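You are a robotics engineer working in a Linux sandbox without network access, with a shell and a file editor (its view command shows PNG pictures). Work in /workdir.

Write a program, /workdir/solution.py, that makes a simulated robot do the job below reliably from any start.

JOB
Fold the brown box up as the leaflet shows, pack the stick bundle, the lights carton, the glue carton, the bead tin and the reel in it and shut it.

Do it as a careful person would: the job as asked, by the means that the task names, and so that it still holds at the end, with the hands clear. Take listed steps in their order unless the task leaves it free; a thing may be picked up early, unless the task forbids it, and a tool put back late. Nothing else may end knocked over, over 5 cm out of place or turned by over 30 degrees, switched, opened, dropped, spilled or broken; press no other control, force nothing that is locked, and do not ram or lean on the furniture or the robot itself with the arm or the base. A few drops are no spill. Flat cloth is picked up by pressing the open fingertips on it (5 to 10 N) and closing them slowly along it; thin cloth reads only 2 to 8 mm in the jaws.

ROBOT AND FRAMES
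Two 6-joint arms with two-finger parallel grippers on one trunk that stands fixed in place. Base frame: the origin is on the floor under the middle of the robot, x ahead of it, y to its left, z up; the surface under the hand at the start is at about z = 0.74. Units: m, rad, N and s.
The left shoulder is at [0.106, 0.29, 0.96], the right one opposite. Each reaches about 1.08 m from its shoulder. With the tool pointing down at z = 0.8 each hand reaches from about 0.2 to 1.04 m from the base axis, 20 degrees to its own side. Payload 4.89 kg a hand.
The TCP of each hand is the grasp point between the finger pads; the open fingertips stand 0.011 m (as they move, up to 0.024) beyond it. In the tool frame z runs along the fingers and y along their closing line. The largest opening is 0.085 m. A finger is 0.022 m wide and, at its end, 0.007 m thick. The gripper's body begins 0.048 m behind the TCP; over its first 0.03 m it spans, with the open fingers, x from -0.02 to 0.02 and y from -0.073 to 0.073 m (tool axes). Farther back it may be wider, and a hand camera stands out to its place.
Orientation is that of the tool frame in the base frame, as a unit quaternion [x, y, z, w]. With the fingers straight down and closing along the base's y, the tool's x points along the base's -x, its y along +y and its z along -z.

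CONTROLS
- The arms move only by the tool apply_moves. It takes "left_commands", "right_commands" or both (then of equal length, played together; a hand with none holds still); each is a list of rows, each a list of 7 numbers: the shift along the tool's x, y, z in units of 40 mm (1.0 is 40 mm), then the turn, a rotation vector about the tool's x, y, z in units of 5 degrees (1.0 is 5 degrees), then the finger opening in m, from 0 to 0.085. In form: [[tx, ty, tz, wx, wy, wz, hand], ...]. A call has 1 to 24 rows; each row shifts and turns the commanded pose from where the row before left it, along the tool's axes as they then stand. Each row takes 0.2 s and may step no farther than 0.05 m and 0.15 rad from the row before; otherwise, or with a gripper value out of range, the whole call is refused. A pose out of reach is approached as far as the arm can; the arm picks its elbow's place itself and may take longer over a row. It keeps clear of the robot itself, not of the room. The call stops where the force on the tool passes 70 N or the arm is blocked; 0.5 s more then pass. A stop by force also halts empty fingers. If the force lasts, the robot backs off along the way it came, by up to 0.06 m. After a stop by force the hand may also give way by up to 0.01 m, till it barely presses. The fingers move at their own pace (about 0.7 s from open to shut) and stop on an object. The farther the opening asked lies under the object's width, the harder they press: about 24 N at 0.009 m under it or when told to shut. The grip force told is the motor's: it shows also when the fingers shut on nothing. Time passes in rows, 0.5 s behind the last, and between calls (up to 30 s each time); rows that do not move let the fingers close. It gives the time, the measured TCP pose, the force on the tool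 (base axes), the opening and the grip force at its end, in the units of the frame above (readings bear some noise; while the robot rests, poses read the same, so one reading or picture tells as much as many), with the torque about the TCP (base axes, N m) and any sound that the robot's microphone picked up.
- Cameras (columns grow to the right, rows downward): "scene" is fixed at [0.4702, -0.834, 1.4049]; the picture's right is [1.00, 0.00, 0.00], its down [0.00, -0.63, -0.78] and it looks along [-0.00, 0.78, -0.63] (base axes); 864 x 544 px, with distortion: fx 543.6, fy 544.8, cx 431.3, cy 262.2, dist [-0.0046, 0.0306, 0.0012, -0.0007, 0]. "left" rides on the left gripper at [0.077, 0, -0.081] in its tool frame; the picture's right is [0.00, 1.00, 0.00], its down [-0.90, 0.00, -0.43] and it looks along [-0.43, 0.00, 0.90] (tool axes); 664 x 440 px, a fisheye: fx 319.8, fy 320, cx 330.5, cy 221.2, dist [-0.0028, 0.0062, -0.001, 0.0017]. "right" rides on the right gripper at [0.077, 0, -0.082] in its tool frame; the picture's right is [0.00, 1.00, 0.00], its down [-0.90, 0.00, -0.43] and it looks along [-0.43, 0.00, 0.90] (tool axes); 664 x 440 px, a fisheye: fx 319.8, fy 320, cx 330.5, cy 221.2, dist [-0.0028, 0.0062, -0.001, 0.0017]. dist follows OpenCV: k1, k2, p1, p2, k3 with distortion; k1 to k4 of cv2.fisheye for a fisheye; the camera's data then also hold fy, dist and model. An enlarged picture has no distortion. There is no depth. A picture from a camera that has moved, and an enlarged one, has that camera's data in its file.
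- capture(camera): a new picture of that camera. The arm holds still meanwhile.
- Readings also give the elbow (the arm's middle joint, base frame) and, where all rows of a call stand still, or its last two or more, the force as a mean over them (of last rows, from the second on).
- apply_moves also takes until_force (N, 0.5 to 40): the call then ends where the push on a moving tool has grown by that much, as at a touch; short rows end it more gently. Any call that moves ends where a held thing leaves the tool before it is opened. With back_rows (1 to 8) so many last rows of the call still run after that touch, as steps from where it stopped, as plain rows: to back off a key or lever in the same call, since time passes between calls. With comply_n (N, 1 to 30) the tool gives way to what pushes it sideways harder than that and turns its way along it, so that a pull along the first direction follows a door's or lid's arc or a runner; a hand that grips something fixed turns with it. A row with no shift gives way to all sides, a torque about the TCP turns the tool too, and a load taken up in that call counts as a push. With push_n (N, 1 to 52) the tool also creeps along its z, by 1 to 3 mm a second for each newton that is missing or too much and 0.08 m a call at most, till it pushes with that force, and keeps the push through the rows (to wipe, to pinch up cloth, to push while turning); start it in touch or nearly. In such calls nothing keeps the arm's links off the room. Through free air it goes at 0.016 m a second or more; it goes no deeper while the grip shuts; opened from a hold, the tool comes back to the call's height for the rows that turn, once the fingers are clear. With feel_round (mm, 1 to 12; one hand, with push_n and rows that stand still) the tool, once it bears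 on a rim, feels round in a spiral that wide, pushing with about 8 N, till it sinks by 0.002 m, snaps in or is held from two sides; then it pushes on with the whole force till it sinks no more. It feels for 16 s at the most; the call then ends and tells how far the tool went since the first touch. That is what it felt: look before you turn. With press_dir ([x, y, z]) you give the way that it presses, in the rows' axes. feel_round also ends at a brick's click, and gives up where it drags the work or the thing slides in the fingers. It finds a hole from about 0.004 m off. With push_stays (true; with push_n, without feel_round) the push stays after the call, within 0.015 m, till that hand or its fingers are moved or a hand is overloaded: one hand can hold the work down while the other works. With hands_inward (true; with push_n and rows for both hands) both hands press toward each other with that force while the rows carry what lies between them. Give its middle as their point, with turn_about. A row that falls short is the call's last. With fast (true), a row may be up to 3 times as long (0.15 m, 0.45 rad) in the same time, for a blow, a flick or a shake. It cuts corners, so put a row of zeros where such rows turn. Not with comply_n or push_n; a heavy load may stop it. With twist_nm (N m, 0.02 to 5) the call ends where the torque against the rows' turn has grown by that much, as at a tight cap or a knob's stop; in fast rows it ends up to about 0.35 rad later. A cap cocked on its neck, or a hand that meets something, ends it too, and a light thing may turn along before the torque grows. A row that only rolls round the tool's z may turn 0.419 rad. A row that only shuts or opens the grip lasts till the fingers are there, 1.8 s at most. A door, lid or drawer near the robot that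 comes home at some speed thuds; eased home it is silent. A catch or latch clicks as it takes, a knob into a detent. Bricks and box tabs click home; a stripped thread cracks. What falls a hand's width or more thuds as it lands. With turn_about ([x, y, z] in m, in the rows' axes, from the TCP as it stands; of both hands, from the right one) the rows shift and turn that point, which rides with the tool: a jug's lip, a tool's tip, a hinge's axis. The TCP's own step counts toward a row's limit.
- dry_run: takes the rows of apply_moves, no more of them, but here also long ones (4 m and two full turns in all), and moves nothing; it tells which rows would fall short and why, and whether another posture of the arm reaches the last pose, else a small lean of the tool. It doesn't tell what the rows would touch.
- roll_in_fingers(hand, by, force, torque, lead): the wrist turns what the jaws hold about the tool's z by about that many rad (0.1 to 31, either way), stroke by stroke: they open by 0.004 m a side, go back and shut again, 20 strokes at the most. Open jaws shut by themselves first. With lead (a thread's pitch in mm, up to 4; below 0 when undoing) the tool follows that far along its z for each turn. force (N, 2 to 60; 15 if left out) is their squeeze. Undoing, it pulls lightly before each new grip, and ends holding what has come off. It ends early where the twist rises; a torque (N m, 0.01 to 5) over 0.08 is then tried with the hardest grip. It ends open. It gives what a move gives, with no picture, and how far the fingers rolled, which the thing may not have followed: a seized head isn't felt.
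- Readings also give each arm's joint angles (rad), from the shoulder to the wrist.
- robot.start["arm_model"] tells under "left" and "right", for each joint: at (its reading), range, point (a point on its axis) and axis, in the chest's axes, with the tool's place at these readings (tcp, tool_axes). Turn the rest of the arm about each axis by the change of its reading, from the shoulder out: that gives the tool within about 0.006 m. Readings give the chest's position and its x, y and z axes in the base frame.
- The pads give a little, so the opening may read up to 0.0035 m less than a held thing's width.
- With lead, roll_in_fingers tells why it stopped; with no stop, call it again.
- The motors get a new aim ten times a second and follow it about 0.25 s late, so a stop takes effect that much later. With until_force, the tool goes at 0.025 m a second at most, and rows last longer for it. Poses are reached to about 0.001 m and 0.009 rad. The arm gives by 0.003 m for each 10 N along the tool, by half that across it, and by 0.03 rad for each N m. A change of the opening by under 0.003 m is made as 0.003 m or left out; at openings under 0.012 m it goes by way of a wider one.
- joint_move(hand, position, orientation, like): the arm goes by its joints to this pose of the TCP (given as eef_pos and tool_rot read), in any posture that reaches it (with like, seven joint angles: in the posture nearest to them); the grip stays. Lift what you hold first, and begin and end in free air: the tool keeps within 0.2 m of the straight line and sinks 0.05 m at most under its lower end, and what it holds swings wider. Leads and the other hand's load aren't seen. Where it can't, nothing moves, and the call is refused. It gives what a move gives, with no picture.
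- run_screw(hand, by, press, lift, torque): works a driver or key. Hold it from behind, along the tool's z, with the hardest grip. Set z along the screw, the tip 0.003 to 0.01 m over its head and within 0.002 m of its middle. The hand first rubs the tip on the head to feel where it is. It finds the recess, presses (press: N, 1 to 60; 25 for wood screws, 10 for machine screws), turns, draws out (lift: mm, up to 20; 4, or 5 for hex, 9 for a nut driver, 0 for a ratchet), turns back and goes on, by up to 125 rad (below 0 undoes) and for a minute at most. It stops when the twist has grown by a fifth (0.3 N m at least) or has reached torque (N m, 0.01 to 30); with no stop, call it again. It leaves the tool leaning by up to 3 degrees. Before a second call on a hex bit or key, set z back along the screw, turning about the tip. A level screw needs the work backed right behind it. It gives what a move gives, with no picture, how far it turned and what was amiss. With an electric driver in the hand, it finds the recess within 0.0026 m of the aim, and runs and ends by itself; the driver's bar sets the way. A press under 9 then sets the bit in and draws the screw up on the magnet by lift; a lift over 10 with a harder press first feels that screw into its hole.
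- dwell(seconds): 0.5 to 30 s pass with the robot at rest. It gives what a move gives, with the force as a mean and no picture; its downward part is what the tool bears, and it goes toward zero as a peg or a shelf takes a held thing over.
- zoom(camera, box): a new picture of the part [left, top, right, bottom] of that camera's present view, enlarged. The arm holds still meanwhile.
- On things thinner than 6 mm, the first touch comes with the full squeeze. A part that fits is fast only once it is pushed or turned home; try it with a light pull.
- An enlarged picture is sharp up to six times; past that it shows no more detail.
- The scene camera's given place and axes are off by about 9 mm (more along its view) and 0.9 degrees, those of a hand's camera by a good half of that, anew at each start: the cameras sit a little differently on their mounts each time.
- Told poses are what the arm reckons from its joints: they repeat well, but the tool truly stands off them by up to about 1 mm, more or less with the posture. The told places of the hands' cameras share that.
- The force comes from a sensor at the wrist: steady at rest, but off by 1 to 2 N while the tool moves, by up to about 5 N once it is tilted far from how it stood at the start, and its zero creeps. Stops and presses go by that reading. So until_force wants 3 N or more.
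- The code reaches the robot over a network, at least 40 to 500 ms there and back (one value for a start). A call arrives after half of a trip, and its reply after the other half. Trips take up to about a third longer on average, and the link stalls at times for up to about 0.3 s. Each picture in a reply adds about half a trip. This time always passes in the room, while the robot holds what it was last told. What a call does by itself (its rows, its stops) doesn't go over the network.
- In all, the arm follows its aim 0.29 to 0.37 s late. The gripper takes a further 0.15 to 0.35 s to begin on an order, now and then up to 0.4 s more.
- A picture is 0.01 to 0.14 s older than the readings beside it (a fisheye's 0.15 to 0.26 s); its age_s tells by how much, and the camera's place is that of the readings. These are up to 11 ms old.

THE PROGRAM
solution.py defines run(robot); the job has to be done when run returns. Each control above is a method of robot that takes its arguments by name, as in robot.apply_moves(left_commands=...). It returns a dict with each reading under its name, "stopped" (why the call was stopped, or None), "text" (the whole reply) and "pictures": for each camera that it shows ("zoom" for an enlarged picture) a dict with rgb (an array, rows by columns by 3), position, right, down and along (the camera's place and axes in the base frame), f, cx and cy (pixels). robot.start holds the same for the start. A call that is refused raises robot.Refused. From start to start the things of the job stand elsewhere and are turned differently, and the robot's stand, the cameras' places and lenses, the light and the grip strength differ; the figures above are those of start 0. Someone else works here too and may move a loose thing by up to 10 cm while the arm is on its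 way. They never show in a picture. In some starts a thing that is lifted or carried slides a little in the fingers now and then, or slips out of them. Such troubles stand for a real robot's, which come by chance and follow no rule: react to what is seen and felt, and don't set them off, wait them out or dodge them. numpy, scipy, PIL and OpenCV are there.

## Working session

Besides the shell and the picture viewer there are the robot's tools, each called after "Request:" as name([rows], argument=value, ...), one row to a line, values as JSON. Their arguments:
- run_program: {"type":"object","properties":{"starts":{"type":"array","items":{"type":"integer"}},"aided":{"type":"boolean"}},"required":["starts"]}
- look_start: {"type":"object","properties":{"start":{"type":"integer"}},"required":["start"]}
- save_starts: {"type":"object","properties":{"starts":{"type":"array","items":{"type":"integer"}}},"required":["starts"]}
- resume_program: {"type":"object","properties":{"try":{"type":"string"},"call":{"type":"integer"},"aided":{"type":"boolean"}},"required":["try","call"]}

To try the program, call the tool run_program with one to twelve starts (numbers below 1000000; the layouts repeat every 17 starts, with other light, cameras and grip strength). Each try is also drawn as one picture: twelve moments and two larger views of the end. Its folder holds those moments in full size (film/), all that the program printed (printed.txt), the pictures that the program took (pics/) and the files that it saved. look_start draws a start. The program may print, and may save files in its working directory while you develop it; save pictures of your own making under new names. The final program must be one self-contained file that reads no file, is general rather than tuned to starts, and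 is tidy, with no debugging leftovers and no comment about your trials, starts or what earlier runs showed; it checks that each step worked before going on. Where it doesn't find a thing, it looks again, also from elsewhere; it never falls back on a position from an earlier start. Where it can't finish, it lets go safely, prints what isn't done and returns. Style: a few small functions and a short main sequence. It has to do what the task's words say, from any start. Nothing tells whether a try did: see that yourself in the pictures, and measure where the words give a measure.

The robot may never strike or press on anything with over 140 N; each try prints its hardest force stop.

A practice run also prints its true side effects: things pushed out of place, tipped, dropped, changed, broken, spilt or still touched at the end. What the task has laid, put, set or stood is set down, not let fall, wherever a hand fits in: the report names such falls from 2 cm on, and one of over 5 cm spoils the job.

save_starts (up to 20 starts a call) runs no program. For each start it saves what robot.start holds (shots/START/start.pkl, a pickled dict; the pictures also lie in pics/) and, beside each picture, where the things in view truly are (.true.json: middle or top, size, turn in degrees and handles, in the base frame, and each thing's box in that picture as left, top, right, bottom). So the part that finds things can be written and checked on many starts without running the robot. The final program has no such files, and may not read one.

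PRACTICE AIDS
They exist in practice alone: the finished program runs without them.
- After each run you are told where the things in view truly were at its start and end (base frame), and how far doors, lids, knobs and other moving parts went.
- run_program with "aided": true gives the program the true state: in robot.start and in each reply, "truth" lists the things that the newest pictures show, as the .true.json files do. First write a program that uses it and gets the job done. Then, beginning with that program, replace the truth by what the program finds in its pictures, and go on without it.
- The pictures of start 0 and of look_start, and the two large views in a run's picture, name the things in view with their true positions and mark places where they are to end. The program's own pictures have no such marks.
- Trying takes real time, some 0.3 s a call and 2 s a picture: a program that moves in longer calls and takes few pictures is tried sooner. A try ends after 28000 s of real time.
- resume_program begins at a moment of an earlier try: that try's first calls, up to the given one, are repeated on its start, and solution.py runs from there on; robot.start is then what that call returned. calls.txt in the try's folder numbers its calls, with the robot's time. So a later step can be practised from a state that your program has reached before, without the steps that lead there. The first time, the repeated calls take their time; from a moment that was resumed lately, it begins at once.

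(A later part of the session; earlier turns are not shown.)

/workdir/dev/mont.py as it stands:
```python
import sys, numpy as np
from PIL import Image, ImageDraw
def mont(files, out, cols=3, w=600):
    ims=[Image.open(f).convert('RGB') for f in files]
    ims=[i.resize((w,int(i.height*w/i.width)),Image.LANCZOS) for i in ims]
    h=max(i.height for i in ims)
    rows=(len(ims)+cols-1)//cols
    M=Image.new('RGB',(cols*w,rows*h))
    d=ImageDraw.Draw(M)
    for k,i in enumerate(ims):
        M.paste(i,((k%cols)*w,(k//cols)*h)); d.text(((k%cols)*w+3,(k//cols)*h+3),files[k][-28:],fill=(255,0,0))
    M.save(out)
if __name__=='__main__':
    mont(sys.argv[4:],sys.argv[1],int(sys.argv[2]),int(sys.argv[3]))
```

```bash
cd /workdir && cat src/35_room.py src/40_fold.py
```

```text
def holder(hand, x, y, lean):
    """Where and how a hand holds the box down: leaning to its own side, camera outward."""
    side = SIDES[hand]
    return hand, (x, y, CARD), leaned(-lean * side, 0, -90 * side)


def ear_push(side, end, angle):
    """Where and how a fingertip pushes an ear: low down, so that its side wall is not pushed over."""
    along = np.array([-side * sin(angle), end * cos(angle), 0])
    normal = np.array([side * cos(angle), end * sin(angle), 0])
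    lean = np.interp(angle, [-18, 20, 75, 110, 150], [5, 12, 24, 24, 18])
    half = 11 * abs(normal[0]) + 9 * abs(normal[1])
    corner = np.array([side * (SIDE_X + 1), end * EAR_Y, 5 + half * sin(lean)])
    turn = Rotation.from_rotvec(np.cross([0, 0, 1], normal) * lean, degrees=True).as_matrix()
    return corner + 44 * along + (CARD / 2 + half * cos(lean)) * normal, turn @ DOWN


def steps():
    """The steps in their order; for each the holding hand's pose, then the other poses that need most room."""
    table = {}
    for side in (1, -1):
        table["side", side] = [holder("left", -45 * side, 35, 35), ("right", (150.8 * side, 35, 0), DOWN),
                               ("right", (142 * side, 35, 5), leaned(-10 * side))]
    for side, end in ((-1, 1), (-1, -1), (1, -1), (1, 1)):
        hand, other = HANDS[::end]
        table["ear", side, end] = [holder(other, 0, -25 * end, 22),
                                   *((hand, *ear_push(side, end, angle)) for angle in range(-24, 151, 29))]
    table["front"] = [holder("right", 0, -20, 30), ("left", (0, 212, 0), leaned(yaw=-90)),
                      ("left", (0, 200, 20), leaned(-26, -10, -90)), ("left", (-35, 75, 60), leaned(0, -15)),
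                      ("right", (45, 20, 80), leaned(15, 10, 90))]
    table["back"] = [holder("left", 0, 25, 20), ("right", (0, -361, 0), leaned(yaw=90)),
                     ("right", (0, -340, 60), leaned(32, 0, 90))]
    table["wing", 1] = [("left", (-25, -230, CARD), leaned(-22, -25)), ("right", (137.4, -235, 0), DOWN),
                        ("right", (45, -235, 20), DOWN), ("left", (0, -10, 110), leaned(-10, 0, -90))]
    table["wing", -1] = [holder("left", 35, -195, 27), ("right", (-137.4, -225, 0), DOWN),
                         ("right", (-128, -225, 5), leaned(10))]
    table["flap"] = [holder("left", 0, -195, 27), ("right", (0, -361, 0), leaned(yaw=90)),
                     ("right", (0, -290, 40), DOWN)]
    table["finish"] = [("left", (0, -60, 10), DOWN), ("left", (22, -20, 10), leaned(yaw=-90)),
                       ("left", (0, 105, 55), leaned(-40, 0, -90)), ("left", (0, 50, 53), leaned(-8, 0, -90)),
                       *(("right", (0, y, z), leaned(35)) for y, z in ((-380, 60), (-240, 170), (-130, 190), (-60, 110)))]
    return table


STEPS = steps()


def outside(frame, boxes, points, low, high):
    """How far points of the box's frame lie outside a rectangle of another frame, for many places of the box."""
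    relative = np.linalg.inv(frame) @ boxes
    local = points @ np.swapaxes(relative[..., :2, :3], -1, -2) + relative[..., None, :2, 3]
    return np.maximum(low - local, local - high).max(-1)


def clearance(place, boxes, points, radius):
    """The least gap between balls that ride with the box and the leaflet, the filled tray or the robot's bench."""
    points = np.asarray(points, float)
    foot = np.c_[0.577 * np.maximum(points[:, 2] - 0.5 * radius, 0), np.full(len(points), -210)]
    tray = outside(place["tray"], boxes, points, TRAY[0], TRAY[2]) + 1000 * (points[:, 2] - radius > 35)
    bench = outside(np.eye(4), boxes, points, (-999, -999), (160, 999)) + 1000 * (points[:, 2] - radius > 60)
    return np.min([outside(place["leaflet"], boxes, points, foot, (193, 210)), tray, bench], (0, -1)) - radius


def support(place, boxes, points):
    return -outside(place["table"], boxes, np.asarray(points, float), TABLE[0], TABLE[2]).max(-1)


def reach_margin(hand, matrix):
    """How far a pose is from the arm's limits and from the other arm's base."""
    radius, _, twist = posture(hand, matrix)
    stretch, other = posture(hand, pose((0, 0, 70)) @ matrix)[1], posture(HANDS[hand == "left"], matrix)[0]
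    return np.min([radius - 278, 812 - stretch, 3 * (172 - abs(twist)), (other - 310) / 2], 0)


def room_to_lie(box, boxes):
    places = folded(np.eye(4), {**box.angles, "base": 0, "back": 0})
    outline = np.concatenate([carry(places[name], np.r_[np.c_[panel[3], np.zeros(len(panel[3]))], border(panel[3], 25)[0]])
                              for name, panel in PANELS.items() if name[0] != "tab" and name not in ("base", "rim")])
    feet = (-70, 70, 0), (70, 70, 0), (0, -200, 0)
    return np.minimum(clearance(box.place, boxes, outline, 0), support(box.place, boxes, feet))


def room_to_work(box, boxes, step):
    place, held = box.place, np.array(STEPS[step][0][1])
    margins = [support(place, boxes, [held + (x, 0, 0) for x in (-45, 45)])]
    for hand, point, rotation in STEPS[step]:
        margins.append(reach_margin(hand, boxes @ tips(np.eye(4), point, rotation, 0)[0]) - box.arms.reserve)
        margins.append(clearance(place, boxes, [point + rotation @ (0, y, 0) for y in (-15, 15)], 13))
        margins.append(clearance(place, boxes, [point + rotation @ (x, 0, -122) for x in (-15, 65)], 40))
        if point[2] == 0:
            margins.append(support(place, boxes, [point + rotation @ (0, y, 0) for y in (-21, 21)]))
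    return np.min(margins, 0)


def best_place(box, step):
    """A place for the box that has room for this step, serves the next ones too and is not far off."""
    turns = np.arange(-45, 46, 5.0) if box.angles["back"] < 10 else np.zeros(1)
    x, y, turn = np.meshgrid(np.arange(-200, 201, 10.0), np.arange(-200, 201, 10.0), turns, indexing="ij")

    def moved(x, y, turn):
        spin = pose(rotation=rot("z", 90)) - np.diag([0, 0, 1, 1])
        matrix = np.multiply.outer(cos(turn), np.diag([1, 1, 0, 0])) + np.multiply.outer(sin(turn), spin) + np.diag([0, 0, 1, 1])
        matrix[..., 0, 3], matrix[..., 1, 3] = x, y
        return box.frame @ matrix
    boxes, order = moved(x, y, turn), list(STEPS)
    lying = room_to_lie(box, boxes)
    score = -0.05 * np.hypot(x, y) - 0.2 * abs(turn) - 8 * (np.hypot(x, y) + abs(turn) > 0) - 8 * (turn != 0)
    for later, name in enumerate(order[order.index(step):]):
        margin = np.clip(np.minimum(lying, room_to_work(box, boxes, name)), -60, 14)
        score += 4 * margin + 8 * np.minimum(margin - 4, 0) if later == 0 else 0.3 * 0.8 ** later * margin
        if step == "back":
            score += 2 * np.minimum(margin.max((0, 1)), 10)
    parts = np.linspace(0, 1, 8)
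    for k in np.argsort(-score, None):
        way = room_to_lie(box, moved(parts * x.flat[k], parts * y.flat[k], parts * turn.flat[k]))
        if way.min() >= min(way[0], 3) - 1:
            return boxes.reshape(-1, 4, 4)[k]


def press_down(arms, depth, **waypoints):
    """Lands fingertips on the card; a touch on the way down means that the box is not where it was seen."""
    arms.travel(**{h: shifted(w, (0, 0, 65)) for h, w in waypoints.items()})
    if arms.go(touch=8, **{h: shifted(w, (0, 0, 7)) for h, w in waypoints.items()}):
        raise Failed("the box was not where it had been seen")
    arms.go(step=5, **{h: shifted(w, (0, 0, -depth)) for h, w in waypoints.items()})


def slide(box, goal):
    """Drags the box under lightly pressing fingertips; the second hand, on the lid, turns it."""
    spots = {"left": (0, 15, CARD), "right": (0, -235, CARD)} if box.angles["back"] < 10 else {"left": (-12, -19, CARD)}
    press_down(box.arms, 3.2, **{h: within_reach(h, box.frame, spot) for h, spot in spots.items()})
    start, turn = box.frame, heading(goal) - heading(box.frame)
    for part in np.linspace(0, 1.06, 2 + int(apart(start, goal, 4) / 30))[1:]:
        frame = on_table(*(start[:2, 3] + part * (goal - start)[:2, 3]), heading(start) + part * turn)
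        box.arms.go(step=8, **{h: shifted(within_reach(h, frame, spot), (0, 0, -3.2)) for h, spot in spots.items()})
    box.frame = goal
    box.arms.go(step=10, **{h: shifted(box.arms.aim[h], (0, 0, 20)) for h in spots})
    box.park(*spots)
    box.look("right")


def make_room(box, step, least=6):
    """Slides the box to where the step has room, if it lacks that where the box lies."""
    def room(frame):
        return min(room_to_lie(box, frame), room_to_work(box, frame, step))
    if room(box.frame) >= least and step != "back":
        return
    goal = best_place(box, step)
    log("room", step, round(room(box.frame)), "->", goal[:2, 3].round(), round(heading(goal)), round(room(goal)))  # dev
    for _ in range(5):
        off = np.linalg.norm(goal[:2, 3] - box.frame[:2, 3])
        if off < 3 or off < 25 and room(box.frame) >= min(6, room(goal) - 3) and abs(heading(goal) - heading(box.frame)) < 4:
            return
        box.park("right")
        slide(box, goal)
        if box.angles["back"] >= 10:
            goal = best_place(box, step)


# ---------------------------------------------------------------- folding

class Scoop:
    """Lifts the free edge of a panel with two fingertips and swings the panel about its crease.

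    Its frame lies on the table under the crease, with x pointing from the free edge to the crease."""

    OPENING, SPAN = 30.0, 43.0

    def __init__(self, box, step, most_lean):
        self.arms, self.most_lean, self.angle = box.arms, most_lean, box.angles[step]
        self.hand, point, rotation = STEPS[step][1]
        crease, across = (np.array([*part, 0]) for part in PANELS[step][1:3])
        distance = (point - crease) @ across
        local = pose(point - distance * across, rot("z", np.degrees(np.arctan2(-across[1], -across[0]))))
        self.frame, self.reach, self.upright = box.frame @ local, distance - 18, local[:3, :3].T @ rotation

    def at(self, x, z, yaw=0.0, roll=0.0, lean=0.0, finger=0.0, depth=0.0):
        rotation = rot("z", -yaw) @ rot("x", roll) @ rot("y", -min(lean, self.most_lean)) @ self.upright
        corner = self.upright.T @ (11, finger * self.SPAN / 2, depth)
        return tips(self.frame, (x, finger * self.SPAN / 2, z), rotation, self.OPENING, corner)

    def on_arc(self, angle, short=0.0, lean=0.0, depth=0.0, **how):
        radius = self.reach - short
        return self.at(-radius * cos(angle) - 1.5 * sin(angle), 1.5 + radius * sin(angle) - 1.5 * cos(angle),
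                       lean=lean, depth=depth, **how)

    def go(self, path, step=6.0):
        self.arms.go(step=step, **{self.hand: path})

    def swing(self, arc, step=6.0):
        self.go([self.on_arc(*at) for at in arc], step)

    def push(self):
        return -(self.frame[:3, 0] @ self.arms.force(self.hand))

    def lift_edge(self):
        """One finger presses on the edge and drags it up while the other stays low, swings in and takes over."""
        first = {"yaw": 4.0, "finger": 1}
        self.arms.travel(**{self.hand: self.at(-self.reach - 7, 10, **first)})
        if self.angle > 20:
            return
        self.go(self.at(-self.reach - 6, -0.8, **first), 4)
        show(self.arms, self.frame, "down", [self.hand])  # dev
        idle, x = self.push(), -self.reach + 3.5
        for _ in range(4):
            self.go(self.at(x, -0.8, **first), 4)
            show(self.arms, self.frame, "edge", [self.hand])  # dev
            missing = 13 - (self.push() - idle)
            if missing < 2:
                break
            x += min(missing / 3, 2.5)
        else:
            raise Failed("a fingertip missed the edge of the card")
        roll = np.degrees(np.arcsin(7.5 / self.SPAN))
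        self.go([self.at(x, -0.8 + 7.5 * k / 2, roll=roll * k / 2, **first) for k in (1, 2)]
                + [self.at(x - 3, 8, yaw=-6, roll=roll, lean=6, finger=1)])
        self.frame = self.frame @ pose((x + self.reach - 5, 0, 0))
        self.go([self.on_arc(np.degrees(height / self.reach), short, lean, 6, roll=r, finger=-1, yaw=-10)
                 for height, short, r, lean in ((10, 4.5, roll, 13), (16, 4, roll, 22), (24, 3, 0, 27))])
        show(self.arms, self.frame, "lifted", [self.hand])  # dev


def overfold(box, step, top):
    """Folds a short panel well past its place and holds it there, since it springs back by two fifths."""
    scoop = Scoop(box, step, 0)
    scoop.lift_edge()
    scoop.swing([(48, 2, 0, 7), (60, 0, 0, 9), (72, 0, 0, 10)] + [(a, 11.5) for a in (*range(88, top, 16), top)])
    show(box.arms, scoop.frame, "top", [scoop.hand])  # dev
    box.arms.wait(12)
    scoop.swing([(a, 11.5) for a in range(top - 20, int(0.6 * top) - 35, -15)], 10)


def fold_ear(box, step):
    def at(angle, lift=0.0):
        return shifted(tips(box.frame, *ear_push(*step[1:], angle), 0), (0, 0, lift))
    arms, hand = box.arms, STEPS[step][1][0]
    arms.travel(**{hand: at(-24, 12)})
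    arms.go(step=8, **{hand: [at(a) for a in range(-18, 151, 12)]})
    show(arms, box.frame, "ear", [hand])  # dev
    arms.wait(12)
    arms.go(step=12, **{hand: [at(a) for a in range(135, 59, -15)] + [at(60, 80)]})


def raise_front(box, step):
    scoop = Scoop(box, step, 90)
    scoop.lift_edge()
    scoop.swing([(22, 3, 27, 7), (35, 2, 25, 8), (50, 1, 22, 10), (70, 0, 18, 12)] + [(a, 14, 15) for a in (85, 95, 102)], 8)
    box.arms.wait(5)
    scoop.swing([(a, 14, 15) for a in (85, 70, 55, 42)], 10)


def astride(box, y, z, opening, lean=0.0):
    """Waypoint with the fingers on either side of the front wall, given by the tip of the inner one."""
    return tips(box.frame, (-35, y, z), rot("y", -15) @ leaned(-lean), opening, (0, -opening / 2, 0))


def roll_front(box):
    """One finger leads the inner wall over the ears, the other backs the front wall; then they pinch.

    The path spirals inward, so that the crease of the inner wall takes more of the bend than that of the rim."""
    arms, at = box.arms, partial(astride, box)
    if box.angles["inner"] < 20:
        path = [at(WALL_Y + 98 * cos(a) + 12, 2 + 98 * sin(a), 44, 5) for a in (box.angles["front"] - 15, 65, 80)]
        path += [at(y, z, 44) for y, z in ((94, 104), (75, 102), (60, 91), (51, 75), (49, 58))]
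    else:
        path = [at(y, 77, 60, 40) for y in (100, 72, 54, 46)] + [at(46, 66, 54, 25), at(49, 56, 46, 5)]
    arms.travel(left=path[0])
    box.angles.update(rim=45, inner=55)
    arms.go(step=5, left=path[1:])
    arms.go(step=2.5, left=[at(*point) for point in ((51, 49, 40), (55, 42, 34), (65, 33, 24), (74, 29, 14.5))])
    for z in range(30, 47, 4):  # pulling up frees tabs that have dug into the bottom
        arms.go(left=[(at(79, z, 9.5)[0], 5.0)] * 4)
        show(arms, box.frame, "pinch", ["left"])  # dev
        if arms.opening("left") < 11.5:
            return arms.go(left=(arms.tcp("left"), 5.0))
    raise Failed("the inner wall did not close on the ears")


def lock_front(box):
    """Presses the rim of the pinched wall down, so that the tabs go into their slots."""
    def at(y, z):
        return tips(box.frame, (45, y, z), rot("y", 10) @ leaned(15, 0, 90), 0)
    arms = box.arms
    arms.go(step=20, right=shifted(arms.aim["right"], (0, 0, 70)))
    arms.glide(right=[at(20, 110), at(81, 80)])
    idle = arms.force("right")[2]
    for z in range(52, 25, -2):
        arms.go(step=4, right=at(81, z))
        show(arms, box.frame, f"z{z}", ["right"], quiet=True)  # dev
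        if arms.force("right")[2] - idle > (38 if arms.clicked else 52):
            break
    arms.go(left=[(arms.aim["left"][0], 30.0)] * 4)
    arms.go(step=4, right=[at(81, z - 2)] * 3)
    show(arms, box.frame, "home", ["right"])  # dev
    arms.go(step=15, right=[at(81, 80), at(-30, 160)])


def fold_front(box, step):
    if box.angles["front"] < 35:
        raise_front(box, step)
        box.look("left", 110, {"front": 55})
    if box.angles["front"] < 35:
        raise Failed("the front wall did not come up")
    box.arms.clicked = False
    try:
        roll_front(box)
        lock_front(box)
    finally:
        if not box.arms.clicked:  # a wall that springs back would cling to the fingers
            box.arms.go(step=5, left=astride(box, 14, 40, 85))
    box.angles.update({name: 90 for name in ("rim", "inner", ("side", 1), ("side", -1), ("ear", 1, 1), ("ear", -1, 1))})
    box.park("right")


def raise_back(box, step):
    scoop = Scoop(box, step, 90)
    scoop.lift_edge()
    scoop.swing([(a, 2, lean, depth) for a, lean, depth in
                 ((10, 30, 10), (20, 32, 14), (30, 32, 16), (40, 30, 18), (50, 25, 18), (60, 20, 20), (70, 15, 20))]
                + [(a, 22, 12) for a in (80, 90, 103)], 15)
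    box.arms.travel_height = 970
    box.arms.wait(12)
    scoop.swing([(a, 22, 12) for a in (90, 78, 66, 54)] + [(45, 10, 30), (36, 10, 30), (33, -25, 30)], 20)


def lid_sweep(box, step):
    """Waypoints by which the holding hand lays the raised lid flat on the table."""
    _, (x, y, _), rotation = STEPS[step][0]
    return [tips(box.frame, rot("x", -angle) @ (x, y + WALL_Y, 9) - (0, WALL_Y, 0), rotation, 0)
            for angle in (75, 60, 45, 30, 15, 5, 0)]


def level_base(box):
    """Laying the lid flat rocks the tray up; a light push on the front wall brings it back if it stays there."""
    path = [tips(box.frame, rot("x", angle) @ (0, 170, 56) - (0, WALL_Y, 0), leaned(-10, 0, -90), 0) for angle in range(46, 0, -9)]
    box.arms.travel(left=path[0])
    box.arms.go(step=10, left=path)
    box.park("left")
    box.angles.update(base=0, back=30)
    box.look("right", -40)


def fold(box, step):
    """One crease: make room, hold the box down, look, fold, look again and let go."""
    action, expected, least = {
        "side": (partial(overfold, top=146), 82, 72), "ear": (fold_ear, 86, 60), "front": (fold_front, 90, 84),
        "back": (raise_back, 40, 22), "wing": (partial(overfold, top=160), 93, 87),
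        "flap": (partial(overfold, top=100), 56, 45)}[step if isinstance(step, str) else step[0]]
    arms, ((holding, point, rotation), (working, *_), *_) = box.arms, STEPS[step]
    on_lid = PANELS[step][0] == "lid"
    beside = (-330 if on_lid else 85 * SIDES[working])
    make_room(box, step)
    box.park(working)
    if on_lid:
        sweep = lid_sweep(box, step)
        arms.travel(**{holding: sweep[0]})
        arms.go(step=12, **{holding: sweep})
        arms.go(step=5, **{holding: shifted(sweep[-1], (0, 0, -18))})
        box.angles.update(base=30, back=0)
    else:
        press_down(arms, 8, **{holding: tips(box.frame, point, rotation, 0)})
    show(arms, box.frame, "held", [holding])  # dev
    try:
        if box.look(working, beside) > 20:
            raise Failed("the box was moved")
        action(box, step)
        box.look(working, beside, {step: expected})
    finally:
        box.park(working)
        if on_lid:
            arms.go(step=10, **{holding: sweep[::-1]})
            level_base(box)
        box.park(holding)
    if box.angles[step] < least:
        raise Failed(f"{step} stands at only {box.angles[step]:.0f} degrees")
```

```bash
cd /workdir && cat src/50_pack.py src/60_shut.py src/70_main.py
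```

```text
# ---------------------------------------------------------------- packing

THINGS = {  # colour, size (the jaws close along its y), place and turn in the box
    "stick bundle": ("wood", (113, 33, 20), (0, -60, 0)),
    "lights carton": ("blue", (38, 64, 20), (-45, 10, 0)),
    "glue carton": ("yellow", (76, 24, 19), (20, 16.5, 0)),
    "bead tin": ("red", (39, 39, 19), (22, -19.5, 90)),
    "reel": ("wood", (36, 36, 20), (20, 51, 90))}
HOVER = pose((0, 0, -70))


def colour_layer(view, colour, box):
    """1 where a thing of that colour may lie, -1 where not, 0 where the picture cannot tell.

    What is much paler than the tray or the box's bottom is wood, or else a label or glare."""
    redness, yellowness, bright = -view.greenness, view.warmth + view.greenness, view.rgb.max(2)
    classes = {"blue": yellowness < -0.06, "red": redness - 0.6 * yellowness > 0.25,
               "green": (redness < -0.05) & (yellowness < 0.45), "yellow": yellowness - 1.5 * redness > 0.38,
               "wood": view.warmth > 0.38}
    kind = np.select(list(classes.values()), list(classes), "white")
    plain, places = np.isin(kind, ("wood", "white")), folded(box.frame, box.angles)
    walls = silhouette(view, places, list(PANELS)[1:]) > 0
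    bottom = (silhouette(view, places, ["base"]) > 0) & ~walls
    tray = view.hull(carry(box.place["tray"], border(0.9 * np.array(TRAY), 30)[0])) > 0
    layer = np.where(kind == colour, 1.0, -1.0)
    layer[(bright < 45) | plain & (bright < 0.45 * np.percentile(bright, 90))] = 0
    if colour == "wood":
        stand = [(x, y, z) for y in range(-220, 221, 55) for x, z in ((-10, 0), (75, 140), (150, 270), (200, 0))]
        floor = view.hull(carry(box.place["table"], border(0.97 * np.array(TABLE), 30)[0])) == 0
        layer[walls | floor | (view.hull(carry(box.place["leaflet"], stand)) > 0)], layer[bottom] = 0, -1
    for ground, factor in ((tray, 1.5), (bottom, 1.3)):
        if ground.any():
            layer[ground & plain & (bright > factor * np.median(bright[ground]))] = colour == "wood"
    return layer.astype(np.float32)


class Thing:
    """One of the things to be packed, and where the left hand's camera last saw it."""

    def __init__(self, name, box, things):
        self.name, self.box, self.arms, self.things = name, box, box.arms, things
        self.colour, self.size, self.spot = THINGS[name]
        self.round = self.size[0] == self.size[1]
        self.frame, self.packed = None, False

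    def footprint(self):
        x, y = self.size[0] / 2, self.size[1] / 2
        return [(x * cos(a), y * sin(a)) for a in range(0, 360, 15)] if self.round else rectangle(-x, x, -y, y)

    def mask(self, view, frame):
        points = np.r_[border(self.footprint(), 12)[0], np.pad(self.footprint(), ((0, 0), (0, 1)))]
        return view.hull(carry(frame, np.r_[points, points + (0, 0, self.size[2])]))

    def layer(self, view):
        """Its colour in a view, less the things that come before it in the list."""
        layer = colour_layer(view, self.colour, self.box)
        for other in self.things[:self.things.index(self)]:
            if other.frame is not None:
                layer = np.minimum(layer, 1 - other.mask(view, other.frame))
        return layer

    def refine(self, layers, frame):
        """Shifts and turns the thing's outline till it covers most of its colour."""
        layers = {view: cv2.GaussianBlur(layer, None, 1.5) for view, layer in layers.items()}

        def moved(x):
            return frame @ pose((*x[:2], 0), rot("z", 0 if self.round else x[2]))

        def misfit(x):
            return -sum((layer * self.mask(view, moved(x))).sum() for view, layer in layers.items())
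        options = {"initial_simplex": 4 * np.eye(4, 3, -1), "xatol": 0.1, "fatol": 2}
        return moved(minimize(misfit, np.zeros(3), method="Nelder-Mead", options=options).x)

    def sight(self, views, centre):
        """Searches the views round a frame; tells whether the thing is there."""
        layers = {view: self.layer(view) for view in views}
        points, weights = straddling(*border(self.footprint(), 8), 6)
        turns = [0] if self.round else range(-90, 90, 6)
        frame, score = search(layers, points + (0, 0, 0.7 * self.size[2]), weights, centre, 220, 4, turns)
        if score > 0.55:
            self.frame = self.refine(layers, frame)
        note_thing(self, self.frame if score > 0.55 else None, score)  # dev
        return score > 0.55

    def sight_all(self, views, centre):
        """Places all things that are still to be packed; tells whether this one was seen."""
        return self in [thing for thing in self.things if not thing.packed and thing.sight(views, centre)]

    def find(self):
        """Looks over the tray first, then all round; each time from two places, because of glare."""
        tray, box = self.box.place["tray"][:2, 3], self.box.frame[:2, 3]
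        for centre in (tray, box, (tray + box) / 2, tray - (120, 0), tray + (0, 150), tray + (120, 0), box - (150, 0)):
            frame, views = on_table(*centre, 0) @ pose((0, 0, CARD)), []
            for y in (-60, 60):
                self.arms.hover(frame, left=(10, y, 280))
                views.append(snap(self.arms, "left"))
            if self.sight_all(views, frame):
                return
        raise Failed(f"the {self.name} was not to be seen")

    def is_before_fingers(self):
        view = snap(self.arms, "left")
        layer = self.layer(view)
        seen = self.refine({view: layer}, self.frame)
        inside = layer[(self.mask(view, seen) > 0.5) & (layer != 0)]
        note_thing(self, seen, (inside == 1).sum() / (1 + len(inside)), "at")  # dev
        return apart(self.frame, seen, 0.5) < 8 and (inside == 1).sum() > 0.25 * len(inside)

    def obstacles(self, leeway=0):
        """Points on the outlines of the other things and, with some leeway, on the box's walls."""
        outlines = [(t.frame, t.footprint()) for t in self.things if t is not self and t.frame is not None]
        outlines += [(self.box.frame, rectangle(-82 - d, 82 + d, -84 - d, 84 + d)) for d in {-leeway, leeway}]
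        return np.concatenate([carry(frame, border(corners, 6)[0]) for frame, corners in outlines])

    def jaw_room(self, matrix, obstacles):
        half = np.array([11, self.size[1] / 2 + 21])
        return outside(matrix, np.eye(4), obstacles, -half, half).min()

    def grasp(self, frame, turns, obstacles=((0, 0, 0),)):
        """The TCP pose round the thing, lying at a frame, that has most room and that the arm reaches best."""
        def ease(matrix):
            camera = carry(matrix, [(-15, 0, -98), (65, 0, -98)]) - (0, 0, TABLE_Z)
            return (min(reach_margin("left", matrix), clearance(self.box.place, np.eye(4), camera, 40),
                        4 * self.jaw_room(matrix, obstacles), 40)
                    - 0.1 * abs(posture("left", matrix)[2] - posture("left", self.arms.aim["left"][0])[2]))
        return max((tips(frame, (0, 0, 5), leaned(yaw=turn), self.size[1])[0] for turn in turns), key=ease)

    def hover(self, grip, opening):
        self.arms.glide(left=self.arms.over("left", (grip @ HOVER, opening), (grip @ HOVER)[2, 3]))

    def nudge(self, turns):
        """Drags the thing by its top to the nearest place where the jaws have room."""
        arms, half, obstacles = self.arms, np.array(self.size[:2]) / 2, self.obstacles(16)
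        solid = np.r_[self.obstacles(), carry(self.box.place["tray"], border(0.96 * np.array(TRAY), 6)[0])]

        def merit(shift):
            frames = [pose(part * shift) @ self.frame for part in (0, 0.5, 1)]
            gaps = [outside(frame, np.eye(4), solid, -half, half).min() for frame in frames]
            return (min(self.jaw_room(self.grasp(frames[-1], turns, obstacles), obstacles), 10)
                    - 0.1 * np.linalg.norm(shift) + 3 * min(0, min(gaps) - min(gaps[0], 3)))
        shift = max((r * np.array([cos(a), sin(a), 0]) for r in (12, 24, 36, 50) for a in range(0, 360, 20)), key=merit)
        log("  nudge", shift, merit(shift))  # dev
        top = tips(pose(self.frame[:3, 3]), (0, 0, self.size[2]), arms.aim["left"][0][:3, :3], 0)
        arms.glide(left=[shifted(top, (0, 0, 40))] * 3)
        if arms.go(touch=4, left=shifted(top, (0, 0, -10))):
            arms.go(step=5, left=[shifted(arms.aim["left"], by + (0, 0, -2)) for by in (0 * shift, 1.1 * shift)])
            self.frame = pose(shift) @ self.frame

    def approach(self):
        """Hovers over the thing and looks again, until it lies still and free; returns the pose to grip it in."""
        turns = range(0, 360, 30 if self.round else 180)
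        for _ in range(6):
            before = self.frame
            self.hover(self.grasp(before, turns, self.obstacles(16)), min(self.size[1] + 30, 85))
            self.sight_all([snap(self.arms, "left")], before)
            grip = self.grasp(self.frame, turns, self.obstacles(16))
            if apart(before, self.frame, 0.5) < 20:
                if self.jaw_room(grip, self.obstacles(16)) > 0:
                    break
                self.nudge(turns)
        return grip

    def pick(self):
        """Takes the thing and lifts it; returns the pose it was gripped in and how far it sits off the fingers' middle."""
        arms, width, grip = self.arms, self.size[1], self.approach()
        arms.glide(left=[(grip @ pose((0, 0, -45)), width + 18)])
        arms.go(touch=5, left=(grip, width + 18))
        if arms.tcp("left")[2, 3] - grip[2, 3] > 6 or not self.is_before_fingers():
            raise Failed(f"the {self.name} was no longer where it had been seen")
        arms.go(left=[(arms.aim["left"][0], 0)] * 3)
        show(arms, self.frame, "grip", ["left"])  # dev
        if not self.is_held():
            raise Failed(f"the {self.name} is not between the fingers")
        arms.carrying = True
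        arms.go(step=20, left=[(grip @ HOVER, 0)] * 3)
        frame, view = arms.tcp("left") @ np.linalg.inv(tips(np.eye(4), (0, 0, 5), DOWN, width)[0]), snap(arms, "left")
        seen = self.refine({view: self.layer(view)}, frame)
        note_thing(self, seen, 0, "held")  # dev
        return grip, (np.linalg.inv(seen) @ frame)[0, 3]

    def is_held(self):
        return abs(self.arms.opening("left") - self.size[1] + 1) < 4

    def lower(self, grip):
        """Lowers the thing on a pose; tells whether it came to rest there."""
        touched = self.arms.go(touch=4, left=(grip @ pose((0, 0, 6)), 0))
        show(self.arms, self.frame, "set", ["left"])  # dev
        return touched and self.arms.tcp("left")[2, 3] - grip[2, 3] < 16 and self.is_held()

    def release(self):
        self.arms.carrying = False
        opened = self.arms.aim["left"][0], self.size[1] + 7
        self.arms.go(step=15, left=[opened] * 4 + [shifted(opened, (0, 0, 90))])

    def put(self, offset):
        """Carries the thing over its place, looks at the box once more and lowers the thing; tells whether it rests there."""
        for _ in range(3):
            self.frame = self.box.frame @ pose((*self.spot[:2], CARD), rot("z", self.spot[2]))
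            goal = self.grasp(self.frame, (0, 180)) @ pose((-offset, 0, 0))
            self.hover(goal, 0)
            if (self.box.measure(snap(self.arms, "right")) or 0) < 4:
                break
        return self.lower(goal)


def pack(box, thing):
    """Sets a thing in its place in the box, or back where it lay if it does not get there."""
    thing.find()
    try:
        grip, offset = thing.pick()
        thing.packed = thing.put(offset)
        if not thing.packed and thing.is_held():
            thing.hover(grip, 0)
            thing.lower(grip)
    finally:
        box.arms.carrying &= thing.is_held()
    thing.release()
    if not thing.packed:
        raise Failed(f"the {thing.name} did not come to rest on the bottom of the box")


# ---------------------------------------------------------------- shutting

def shut(box):
    """The right hand lowers the lid with one finger and backs the box with the other; the left tucks the flap in."""
    def finger(y, z, lean, opening, out=6.5, depth=0.0):
        return tips(box.frame, (0, y, z), leaned(lean), opening, (0, opening / 2 + out, -depth))

    def raised(angle, radius, *how):
        return finger(-WALL_Y - radius * cos(angle) - 1.5 * sin(angle), 1.5 + radius * sin(angle) - 1.5 * cos(angle), *how)

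    def lowered(angle, radius=75.5, lean=30):
        return finger(-WALL_Y + radius * sin(angle) - 1.5 * cos(angle), 52.6 + radius * cos(angle) + 1.5 * sin(angle),
                      lean, 85, 6.5 if angle + lean < 90 else 0)

    def front(y, z, lean=8, edge=-11):
        return tips(box.frame, (0, y, z), leaned(-lean, 0, -90), 40, (edge, 0, 0))
    arms = box.arms
    make_room(box, "finish", least=-10)
    box.park("right")
    box.look("left", 60)
    arms.travel(left=front(88.2, 75, 40, -4))
    arms.go(step=5, left=front(88.2, 47, 40, -4))
    show(arms, box.frame, "brace", ["left"])  # dev
    if box.look("right", -150) > 10:
        raise Failed("the box was moved")
    arms.travel(right=raised(15, 260, 35, 0, 12, 10))
    arms.go(step=15, right=[raised(a, 214, 35, 0, 12, 20) for a in range(20, 71, 10)]
            + [raised(80, 195, 40, 30), raised(90, 185, 40, 60)])
    trace(arms, box.frame, "upright", HANDS)  # dev
    box.angles.update(back=55, lid=50)
    arms.go(step=8, right=[lowered(*at) for at in ((8, 115, 40), (16, 95, 38), (25, 80, 35), (35, 75, 32), (45,), (56,), (64,))])
    trace(arms, box.frame, "64", HANDS)  # dev
    arms.go(step=10, left=[front(103, 62, 40, -4), front(125, 70, 25), front(125, 75)])
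    arms.go(step=5, right=lowered(69))
    trace(arms, box.frame, "69", HANDS)  # dev
    arms.go(step=6, left=[front(y, z) for y, z in ((102, 75), (90, 66), (80, 62), (71, 61))])
    trace(arms, box.frame, "tucked", HANDS)  # dev
    arms.go(step=3, right=[lowered(76), lowered(80)], left=[front(72, 61), front(76, 61, 12)])
    trace(arms, box.frame, "80", HANDS)  # dev
    arms.go(step=10, left=[front(90, 64, 12), front(90, 100), front(50, 100), front(50, 75)])
    arms.go(step=4, left=front(50, 52))
    trace(arms, box.frame, "pressed", HANDS)  # dev
    arms.go(step=10, right=[shifted(arms.aim["right"], box.frame[:3, :3] @ by) for by in ((0, -15, 30), (0, -60, 90))])
    arms.wait(10)
    arms.go(step=10, left=front(50, 100))
    box.park(*HANDS)
    arms.wait(5)
    box.angles.update(back=90, lid=90, flap=90)
    box.look("right", -240, {"lid": 90})
    trace(arms, box.frame, "end", HANDS, "right")  # dev
    if box.angles["lid"] < 84:
        box.angles.update(flap=56)
        box.look("right", -100, {"back": 55, "lid": 50})
        raise Failed("the lid did not stay shut")


# ---------------------------------------------------------------- the job

def persist(box, what, task, *args):
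    """Tries a step a few times; after a failure the hands draw back and the box is looked at anew."""
    box.arms.reserve = 0.0
    for attempt in range(5):
        try:
            log("==", what, box.arms.reading["time_s"], "call", CALLS[0])  # dev
            if attempt:
                box.arms.let_go()
                box.park(*HANDS)
                box.look("right")
                box.park("right")
            return task(box, *args)
        except Failed as failure:
            why = failure
            log("FAILED", why)  # dev
            box.arms.reserve += 20 * isinstance(failure, OutOfReach)
    raise Failed(f"{what}, and all that follows ({why})")


def get_ready(box):
    box.park(*HANDS)
    box.look("right")
    make_room(box, ("side", 1))
    box.park("right")
    box.calibrate()


def fold_pack_and_shut(arms):
    box, things = Box(arms, survey(arms)), []
    pickle.dump(box.place, open("place.pkl", "wb"))  # dev
    things += [Thing(name, box, things) for name in THINGS]
    persist(box, "measuring the box", get_ready)
    for step in list(STEPS)[:-1]:
        persist(box, f"folding {step}", fold, step)
    persist(box, "making room", make_room, "finish")
    box.park("right")
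    for thing in things:
        persist(box, f"packing the {thing.name}", pack, thing)
    persist(box, "shutting the lid", shut)


def run(robot):
    robot = Counting(robot)  # dev
    arms = Arms(robot)
    try:
        fold_pack_and_shut(arms)
    except (Failed, robot.Refused) as why:
        print("Not done:", why)
        log("END", why)  # dev
        with suppress(Failed, robot.Refused):
            arms.let_go()
    report(arms)  # dev
```

```bash
cd /workdir && cat dev/devlib.py dev/x5.py dev/pk.py dev/last.sh dev/state.py; ls runs | tail -12; ls runs/056_start119 runs/056_start119/pics | head -30
```

```text
import pickle
np.set_printoptions(suppress=True,precision=1,linewidth=200)
LOG=open('log.txt','w')
def log(*a): print(*a,file=LOG,flush=True)
def truth(r): return {t['name']:t for t in r.get('truth') or []}
PIV={'brown box left side':(81.3,0),'brown box right side':(-81.3,0),'brown box front wall':(0,86.7),'brown box back wall':(0,-86.7)}
NAMES={'left side':('side',1),'right side':('side',-1),'left front ear':('ear',1,1),'left back ear':('ear',1,-1),'right front ear':('ear',-1,1),'right back ear':('ear',-1,-1),
 'front wall':'front','wall top':'rim','inner wall':'inner','back wall':'back','lid':'lid','lid flap':'flap','left lid wing':('wing',1),'right lid wing':('wing',-1)}
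nm=lambda st: st if isinstance(st,str) else st[0][0]+''.join('+' if k>0 else '-' for k in st[1:])
LAST={'n':0,'all':[]}
def true_frame(T):
    b=T['brown box']; P=[(0,0)]; Q=[b['centre'][:2]]; c=cos(b['tilt'])
    for k,p in PIV.items():
        if k in T: P.append(p); Q.append(T[k]['pivot'][:2])
    P=np.array(P,float); P[:,1]=(P[:,1]+86.7)*c-86.7; Q=np.array(Q)*1000; y=(b['yaw']%360)-180
    def res(x): return np.r_[(P@rot('z',x[2])[:2,:2].T+x[:2]-Q).ravel(),x[2]-y]
    return on_table(*least_squares(res,[*Q[0],y]).x)
def note_truth(r,hand):
    LAST['T']=truth(r); LAST['n']+=1; LAST['hand']=hand; LAST['all'].append(LAST['T'])
    pickle.dump(LAST['all'],open('truths.pkl','wb'))
def note_look(box,F,A,n):
    T=LAST['T']; s=f"  look#{LAST['n']}{LAST['hand'][0]} n={n} {F[0,3]:.0f},{F[1,3]:.0f},{heading(F):.1f}"
    pickle.dump((box.frame,box.angles,F,A,box.arms.mounts),open(f"look{LAST['n']}.pkl",'wb'))
    if 'brown box' in T:
        E=np.linalg.inv(true_frame(T))@F; s+=f" err {E[0,3]:.1f},{E[1,3]:.1f},{heading(E):.1f}"
        tr={NAMES[k[10:]]:v['now'] for k,v in T.items() if 'now' in v and k[10:] in NAMES}; tr['base']=T['brown box']['tilt']
        if 'back' in tr: tr['back']-=tr['base']
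        s+=' '+' '.join(f"{nm(k)}:{A[k]:.0f}/{v:.0f}" for k,v in tr.items() if abs(A[k]-v)>3 or abs(A[k]-box.angles[k])>6)
    else: s+=' '+' '.join(f"{nm(k)}:{v:.0f}" for k,v in A.items() if abs(v-box.angles[k])>6)
    log(s)
def show(A,B,tag,hands=HANDS,quiet=False):
    r=A.reading; s=f"  {tag}"
    for h in hands:
        m=np.linalg.inv(B)@A.tcp(h); w=A.opening(h)
        s+=f" | {h[0]} tip={np.round((m[:3,3]+m[:3,2]*tip_length(w)),1)} F={np.round(B[:3,:3].T@A.force(h),1)} w={w:.1f}"
    snd=[l[:100] for l in r['text'].split('\n') if l.startswith('heard')]
    if snd or not quiet: log(s,snd or '')

TRACE=[False]
def trace(A,B,tag,hands=('left',),cam='left'):
    if not TRACE[0]: return
    T=truth(A.robot.capture(camera=cam)); D={NAMES[k[10:]]:v['now'] for k,v in T.items() if 'now' in v and k[10:] in NAMES}
    show(A,B,' '.join(f"{nm(k)}:{D[k]:.0f}" for k in (D if TRACE[0] is True else TRACE[0]) if k in D)+' | '+tag,hands)
def restore(robot,state):
    arms=Arms(robot); F,A,M,place=state; box=Box(arms,{k:np.array(v) for k,v in place.items()}); box.frame=np.array(F); box.angles=A; arms.mounts[:]=M
    if A['back']>10: arms.travel_height=970
    for h in HANDS:
        if arms.opening(h)<2: arms.aim[h]=(arms.aim[h][0],0.0)
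    return arms,box,box.place

def note_thing(th,F,score,tag='see'):
    t=LAST['T'].get(th.name); first=th is [x for x in th.things if not x.packed][0]
    if F is None:
        if first: log(f"  not seen #{LAST['n']} {th.name} {score:.2f}",t and (np.array(t['centre'])*1000,t.get('tilt')))
        return
    s=f"  {tag}#{LAST['n']} {th.name} {score:.2f} {F[0,3]:.0f},{F[1,3]:.0f},{heading(F):.0f}"; e=[0]
    if t:
        e=carry(np.linalg.inv(F@pose((0,0,th.size[2]/2))),np.array(t['centre'])*1000); s+=f" err {-e[0]:.1f},{-e[1]:.1f},{-e[2]:.1f} yaw {(heading(F)-t['yaw']+45)%90-45:.0f} tilt {t.get('tilt')}"
    if first or np.abs(e).max()>7: log(s if first else s.replace('see#','other#'))

CALLS=[0]
class Counting:
    def __init__(s,r): s.r=r; s.start=r.start; s.Refused=r.Refused
    def __getattr__(s,n):
        def f(*a,**k): CALLS[0]+=1; return getattr(s.r,n)(*a,**k)
        return f
def report(arms):
    log('t',arms.reading['time_s'])
def run(robot):
    robot=Counting(robot); arms=Arms(robot)
    try:
        box,things=Box(arms,survey(arms)),[]; pickle.dump(box.place,open('place.pkl','wb'))
        things+=[Thing(n,box,things) for n in THINGS]
        persist(box,'measuring the box',get_ready); arms.travel_height=970
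        for t in things: persist(box,f'packing the {t.name}',pack,t)
    except Failed as why: log('END',why)
    T=truth(robot.capture(camera='left')); B=true_frame(T)
    for n in THINGS:
        if n in T: log('final',n,carry(np.linalg.inv(B),np.array(T[n]['centre'])*1000)[:2]-THINGS[n][2][:2],round((T[n]['yaw']-heading(B)+45)%90-45))
    report(arms)
import sys,glob,os,subprocess
# usage: pk.py cols width run_start:n,n,n ...   (n = look number in the log)
F=[]
for a in sys.argv[3:]:
    d,ks=a.split(':'); P=[p for p in sorted(glob.glob(f'/workdir/runs/{d}/pics/*.png'),key=lambda p:int(os.path.basename(p).split('_')[0])) if '/000_' not in p]
    F+=[P[int(k)-1] for k in ks.split(',')]
subprocess.run(['python3','/workdir/dev/mont.py','/workdir/dev/m.png',*sys.argv[1:3],*F])
#!/bin/bash
# usage: last.sh [npics] [cols] [width]
d=$(ls -d /workdir/runs/* | tail -1); cat $d/log.txt
[ -n "$1" ] && python3 /workdir/dev/mont.py /workdir/dev/m.png ${2:-3} ${3:-500} $(ls $d/pics/*.png | grep -v /000_ | tail -$1)
true
import sys,pickle,glob,os,numpy as np
d=sorted(glob.glob(f'/workdir/runs/{sys.argv[1]}*'),key=len)[0]
_,_,F,A,M=pickle.load(open(f'{d}/look{sys.argv[2]}.pkl','rb'))
if isinstance(M,dict): M=np.array([M['left'],M['right']])
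P=pickle.load(open(d+'/place.pkl','rb')) if os.path.exists(d+'/place.pkl') else {}
print('STATE=',(F.tolist(),{k:float(v) for k,v in A.items()},M.tolist(),{k:v.tolist() for k,v in P.items()}))
052_start9
053_start1
054_start1
055_start1
056_start107
056_start113
056_start114
056_start115
056_start116
056_start117
056_start118
056_start119
runs/056_start119:
calls.txt
film
film.png
log.txt
look102.pkl
look108.pkl
look114.pkl
look120.pkl
look126.pkl
look127.pkl
look128.pkl
look129.pkl
look13.pkl
look14.pkl
look15.pkl
look16.pkl
look17.pkl
look18.pkl
look19.pkl
look20.pkl
look21.pkl
look22.pkl
look23.pkl
look24.pkl
look25.pkl
look26.pkl
look27.pkl
look28.pkl
look29.pkl
```

```bash
cd /workdir && sed -n '/packing the stick/,$p' runs/056_start119/log.txt | cut -c1-210 | head -90; cat runs/056_start119/printed.txt | head
```

```text
== packing the stick bundle 1010.7 call 391
  see#44 stick bundle 0.89 672,264,78 err 0.2,0.5,-1.0 yaw -0 tilt 0
  see#45 stick bundle 0.99 671,263,78 err -0.8,1.2,-1.0 yaw 0 tilt 0
  at#46 stick bundle 1.00 671,264,78 err -0.6,1.2,-1.0 yaw 0 tilt 0
  grip | l tip=[-0.3  0.1  5.4] F=[-0.7  0.3  0.3] w=33.1 
  held#47 stick bundle 0.00 669,264,78 err -0.6,1.6,-0.2 yaw -1 tilt 0
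STOP stopped in row 8 (left hand): the held thing left the tool; the commanded pose is now the measured one
FAILED a move was stopped: stopped in row 8 (left hand): the held thing left the tool; the commanded pose is now the measured one
== packing the stick bundle 1038.2 call 409
  look#48r n=259 544,-101,-22.7 err -0.9,-0.4,-0.0 inner:90/86
  not seen #50 stick bundle 0.49 (array([625., 168., 759.]), 9)
  not seen #52 stick bundle 0.42 (array([625., 168., 759.]), 9)
  not seen #54 stick bundle 0.51 (array([625., 168., 759.]), 9)
  not seen #56 stick bundle 0.54 (array([625., 168., 759.]), 9)
  not seen #58 stick bundle 0.54 (array([625., 168., 759.]), 9)
  not seen #60 stick bundle 0.38 (array([625., 168., 759.]), 9)
  other#60 reel 0.65 652,202,0 err 189.5,-63.4,-1.0 yaw 12 tilt 0
  not seen #62 stick bundle 0.38 (array([625., 168., 759.]), 9)
FAILED the stick bundle was not to be seen
== packing the stick bundle 1123.4 call 461
  look#63r n=263 543,-101,-22.7 err -1.4,-0.6,-0.0 inner:90/86
  not seen #65 stick bundle 0.51 (array([625., 168., 759.]), 9)
  not seen #67 stick bundle 0.39 (array([625., 168., 759.]), 9)
  not seen #69 stick bundle 0.54 (array([625., 168., 759.]), 9)
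  not seen #71 stick bundle 0.49 (array([625., 168., 759.]), 9)
  see#73 stick bundle 0.55 471,304,75 err 93.2,182.8,-6.0 yaw 25 tilt 9
  see#74 stick bundle 0.67 629,165,44 err 1.0,-4.7,-6.0 yaw -6 tilt 9
  see#75 stick bundle 0.70 626,167,51 err -0.1,-0.9,-6.0 yaw 1 tilt 9
  at#76 stick bundle 0.92 625,167,50 err -0.9,-0.8,-6.0 yaw 0 tilt 9
  grip | l tip=[ 0.5 -0.8  7.4] F=[-1.1 -0.4  3.2] w=33.5 
STOP stopped in row 6 (left hand): the held thing left the tool; the commanded pose is now the measured one
FAILED a move was stopped: stopped in row 6 (left hand): the held thing left the tool; the commanded pose is now the measured one
== packing the stick bundle 1209.4 call 513
  look#77r n=257 544,-101,-22.7 err -1.0,-0.3,-0.0 inner:90/86
  not seen #79 stick bundle 0.51 (array([628., 170., 759.]), 10)
  not seen #81 stick bundle 0.38 (array([628., 170., 759.]), 10)
  not seen #83 stick bundle 0.54 (array([628., 170., 759.]), 10)
  not seen #85 stick bundle 0.52 (array([628., 170., 759.]), 10)
  not seen #87 stick bundle 0.52 (array([628., 170., 759.]), 10)
  not seen #89 stick bundle 0.39 (array([628., 170., 759.]), 10)
  not seen #91 stick bundle 0.43 (array([628., 170., 759.]), 10)
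FAILED the stick bundle was not to be seen
== packing the stick bundle 1295.2 call 565
  look#92r n=272 544,-101,-22.7 err -1.1,-0.3,-0.0 inner:90/86
  not seen #94 stick bundle 0.50 (array([628., 170., 759.]), 10)
  not seen #96 stick bundle 0.39 (array([628., 170., 759.]), 10)
  see#98 stick bundle 0.57 628,172,48 err 2.0,1.2,-6.0 yaw -1 tilt 10
  see#99 stick bundle 0.65 627,171,50 err -0.0,1.2,-6.0 yaw 1 tilt 10
  at#100 stick bundle 0.78 626,171,51 err -0.2,2.3,-6.0 yaw 2 tilt 10
  grip | l tip=[ 0.2 -0.5  7. ] F=[-1.3  0.3  4.2] w=33.5 
  held#101 stick bundle 0.00 625,170,50 err 0.3,1.3,-4.7 yaw -0 tilt 8
  look#102r n=258 544,-100,-22.8 err -1.1,1.0,-0.0 
STOP stopped in row 2 (left hand): the force on the tool changed by as much as was asked; the commanded pose now lies on the row's line, as far along as th
  set | l tip=[ 1.3 -0.3 11.9] F=[ 0.4 -0.7 -0.9] w=33.1 
== packing the lights carton 1370.1 call 609
  see#104 lights carton 0.93 610,272,-11 err -0.1,-0.2,-1.0 yaw -0 tilt 0
  see#105 lights carton 0.67 610,273,-11 err -0.5,0.6,-1.0 yaw -0 tilt 0
  at#106 lights carton 0.63 611,272,-10 err 0.5,0.4,-1.0 yaw 1 tilt 0
  grip | l tip=[0.2 0.4 5.2] F=[-0.1 -1.5  0. ] w=64.0 
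  held#107 lights carton 0.00 611,273,-11 err -0.2,0.0,-1.3 yaw -0 tilt 0
  look#108r n=258 544,-100,-22.7 err -1.0,1.3,-0.0 inner:90/86
STOP stopped in row 2 (left hand): the force on the tool changed by as much as was asked; the commanded pose now lies on the row's line, as far along as th
  set | l tip=[-0.9  0.1  8.7] F=[ 0.6 -1.2  0.6] w=64.0 
== packing the glue carton 1409.4 call 631
  see#110 glue carton 0.87 545,285,79 err 0.5,0.5,-0.5 yaw -0 tilt 0
  see#111 glue carton 0.91 544,285,79 err 0.8,1.1,-0.5 yaw 0 tilt 0
  at#112 glue carton 0.99 544,284,79 err -0.1,1.0,-0.5 yaw -0 tilt 0
  grip | l tip=[-0.5  0.2  5.1] F=[-1.1 -0.3 -0.4] w=24.2 
  held#113 glue carton 0.00 542,284,78 err -1.5,1.5,-0.2 yaw -1 tilt 0
  look#114r n=271 544,-100,-22.7 err -1.0,1.2,0.0 inner:90/86
STOP stopped in row 2 (left hand): the force on the tool changed by as much as was asked; the commanded pose now lies on the row's line, as far along as th
  set | l tip=[1.8 0.7 4.5] F=[ 0.7 -0.9  0. ] w=24.2 
== packing the bead tin 1449.4 call 653
  see#116 bead tin 0.63 486,341,0 err -1.9,2.8,-0.5 yaw 11 tilt 0
  see#117 bead tin 0.56 487,339,0 err -1.0,1.1,-0.5 yaw 11 tilt 0
  at#118 bead tin 0.91 487,339,0 err -0.6,1.1,-0.5 yaw 11 tilt 0
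  grip | l tip=[-0.1 -0.2  5.5] F=[-0.3 -1.1 -0.2] w=38.2 
  held#119 bead tin 0.00 487,340,-0 err -1.3,0.9,-0.3 yaw 11 tilt 0
  look#120r n=261 544,-100,-22.7 err -1.1,1.1,-0.0 inner:90/86
STOP stopped in row 2 (left hand): the force on the tool changed by as much as was asked; the commanded pose now lies on the row's line, as far along as th
  set | l tip=[ 0.  -0.8  4.9] F=[-1.6 -0.2  0.2] w=38.2 
== packing the reel 1488.9 call 675
  see#122 reel 0.98 471,256,0 err -1.2,0.2,-1.0 yaw 11 tilt 0
  see#123 reel 1.00 472,256,0 err -0.4,0.2,-1.0 yaw 11 tilt 0
  at#124 reel 1.00 472,256,0 err 0.4,0.2,-1.0 yaw 11 tilt 0
  grip | l tip=[0.8 1.  4.8] F=[-0.3 -0.8 -0.4] w=34.7 
  held#125 reel 0.00 471,257,0 err -0.7,0.6,-0.8 yaw 11 tilt 0
  look#126r n=255 544,-100,-22.7 err -1.1,1.6,0.0 inner:90/86
STOP stopped in row 2 (left hand): the force on the tool changed by as much as was asked; the commanded pose now lies on the row's line, as far along as th
  set | l tip=[-0.4 -0.3  4. ] F=[-1.5  0.1  0.4] w=34.7 
```

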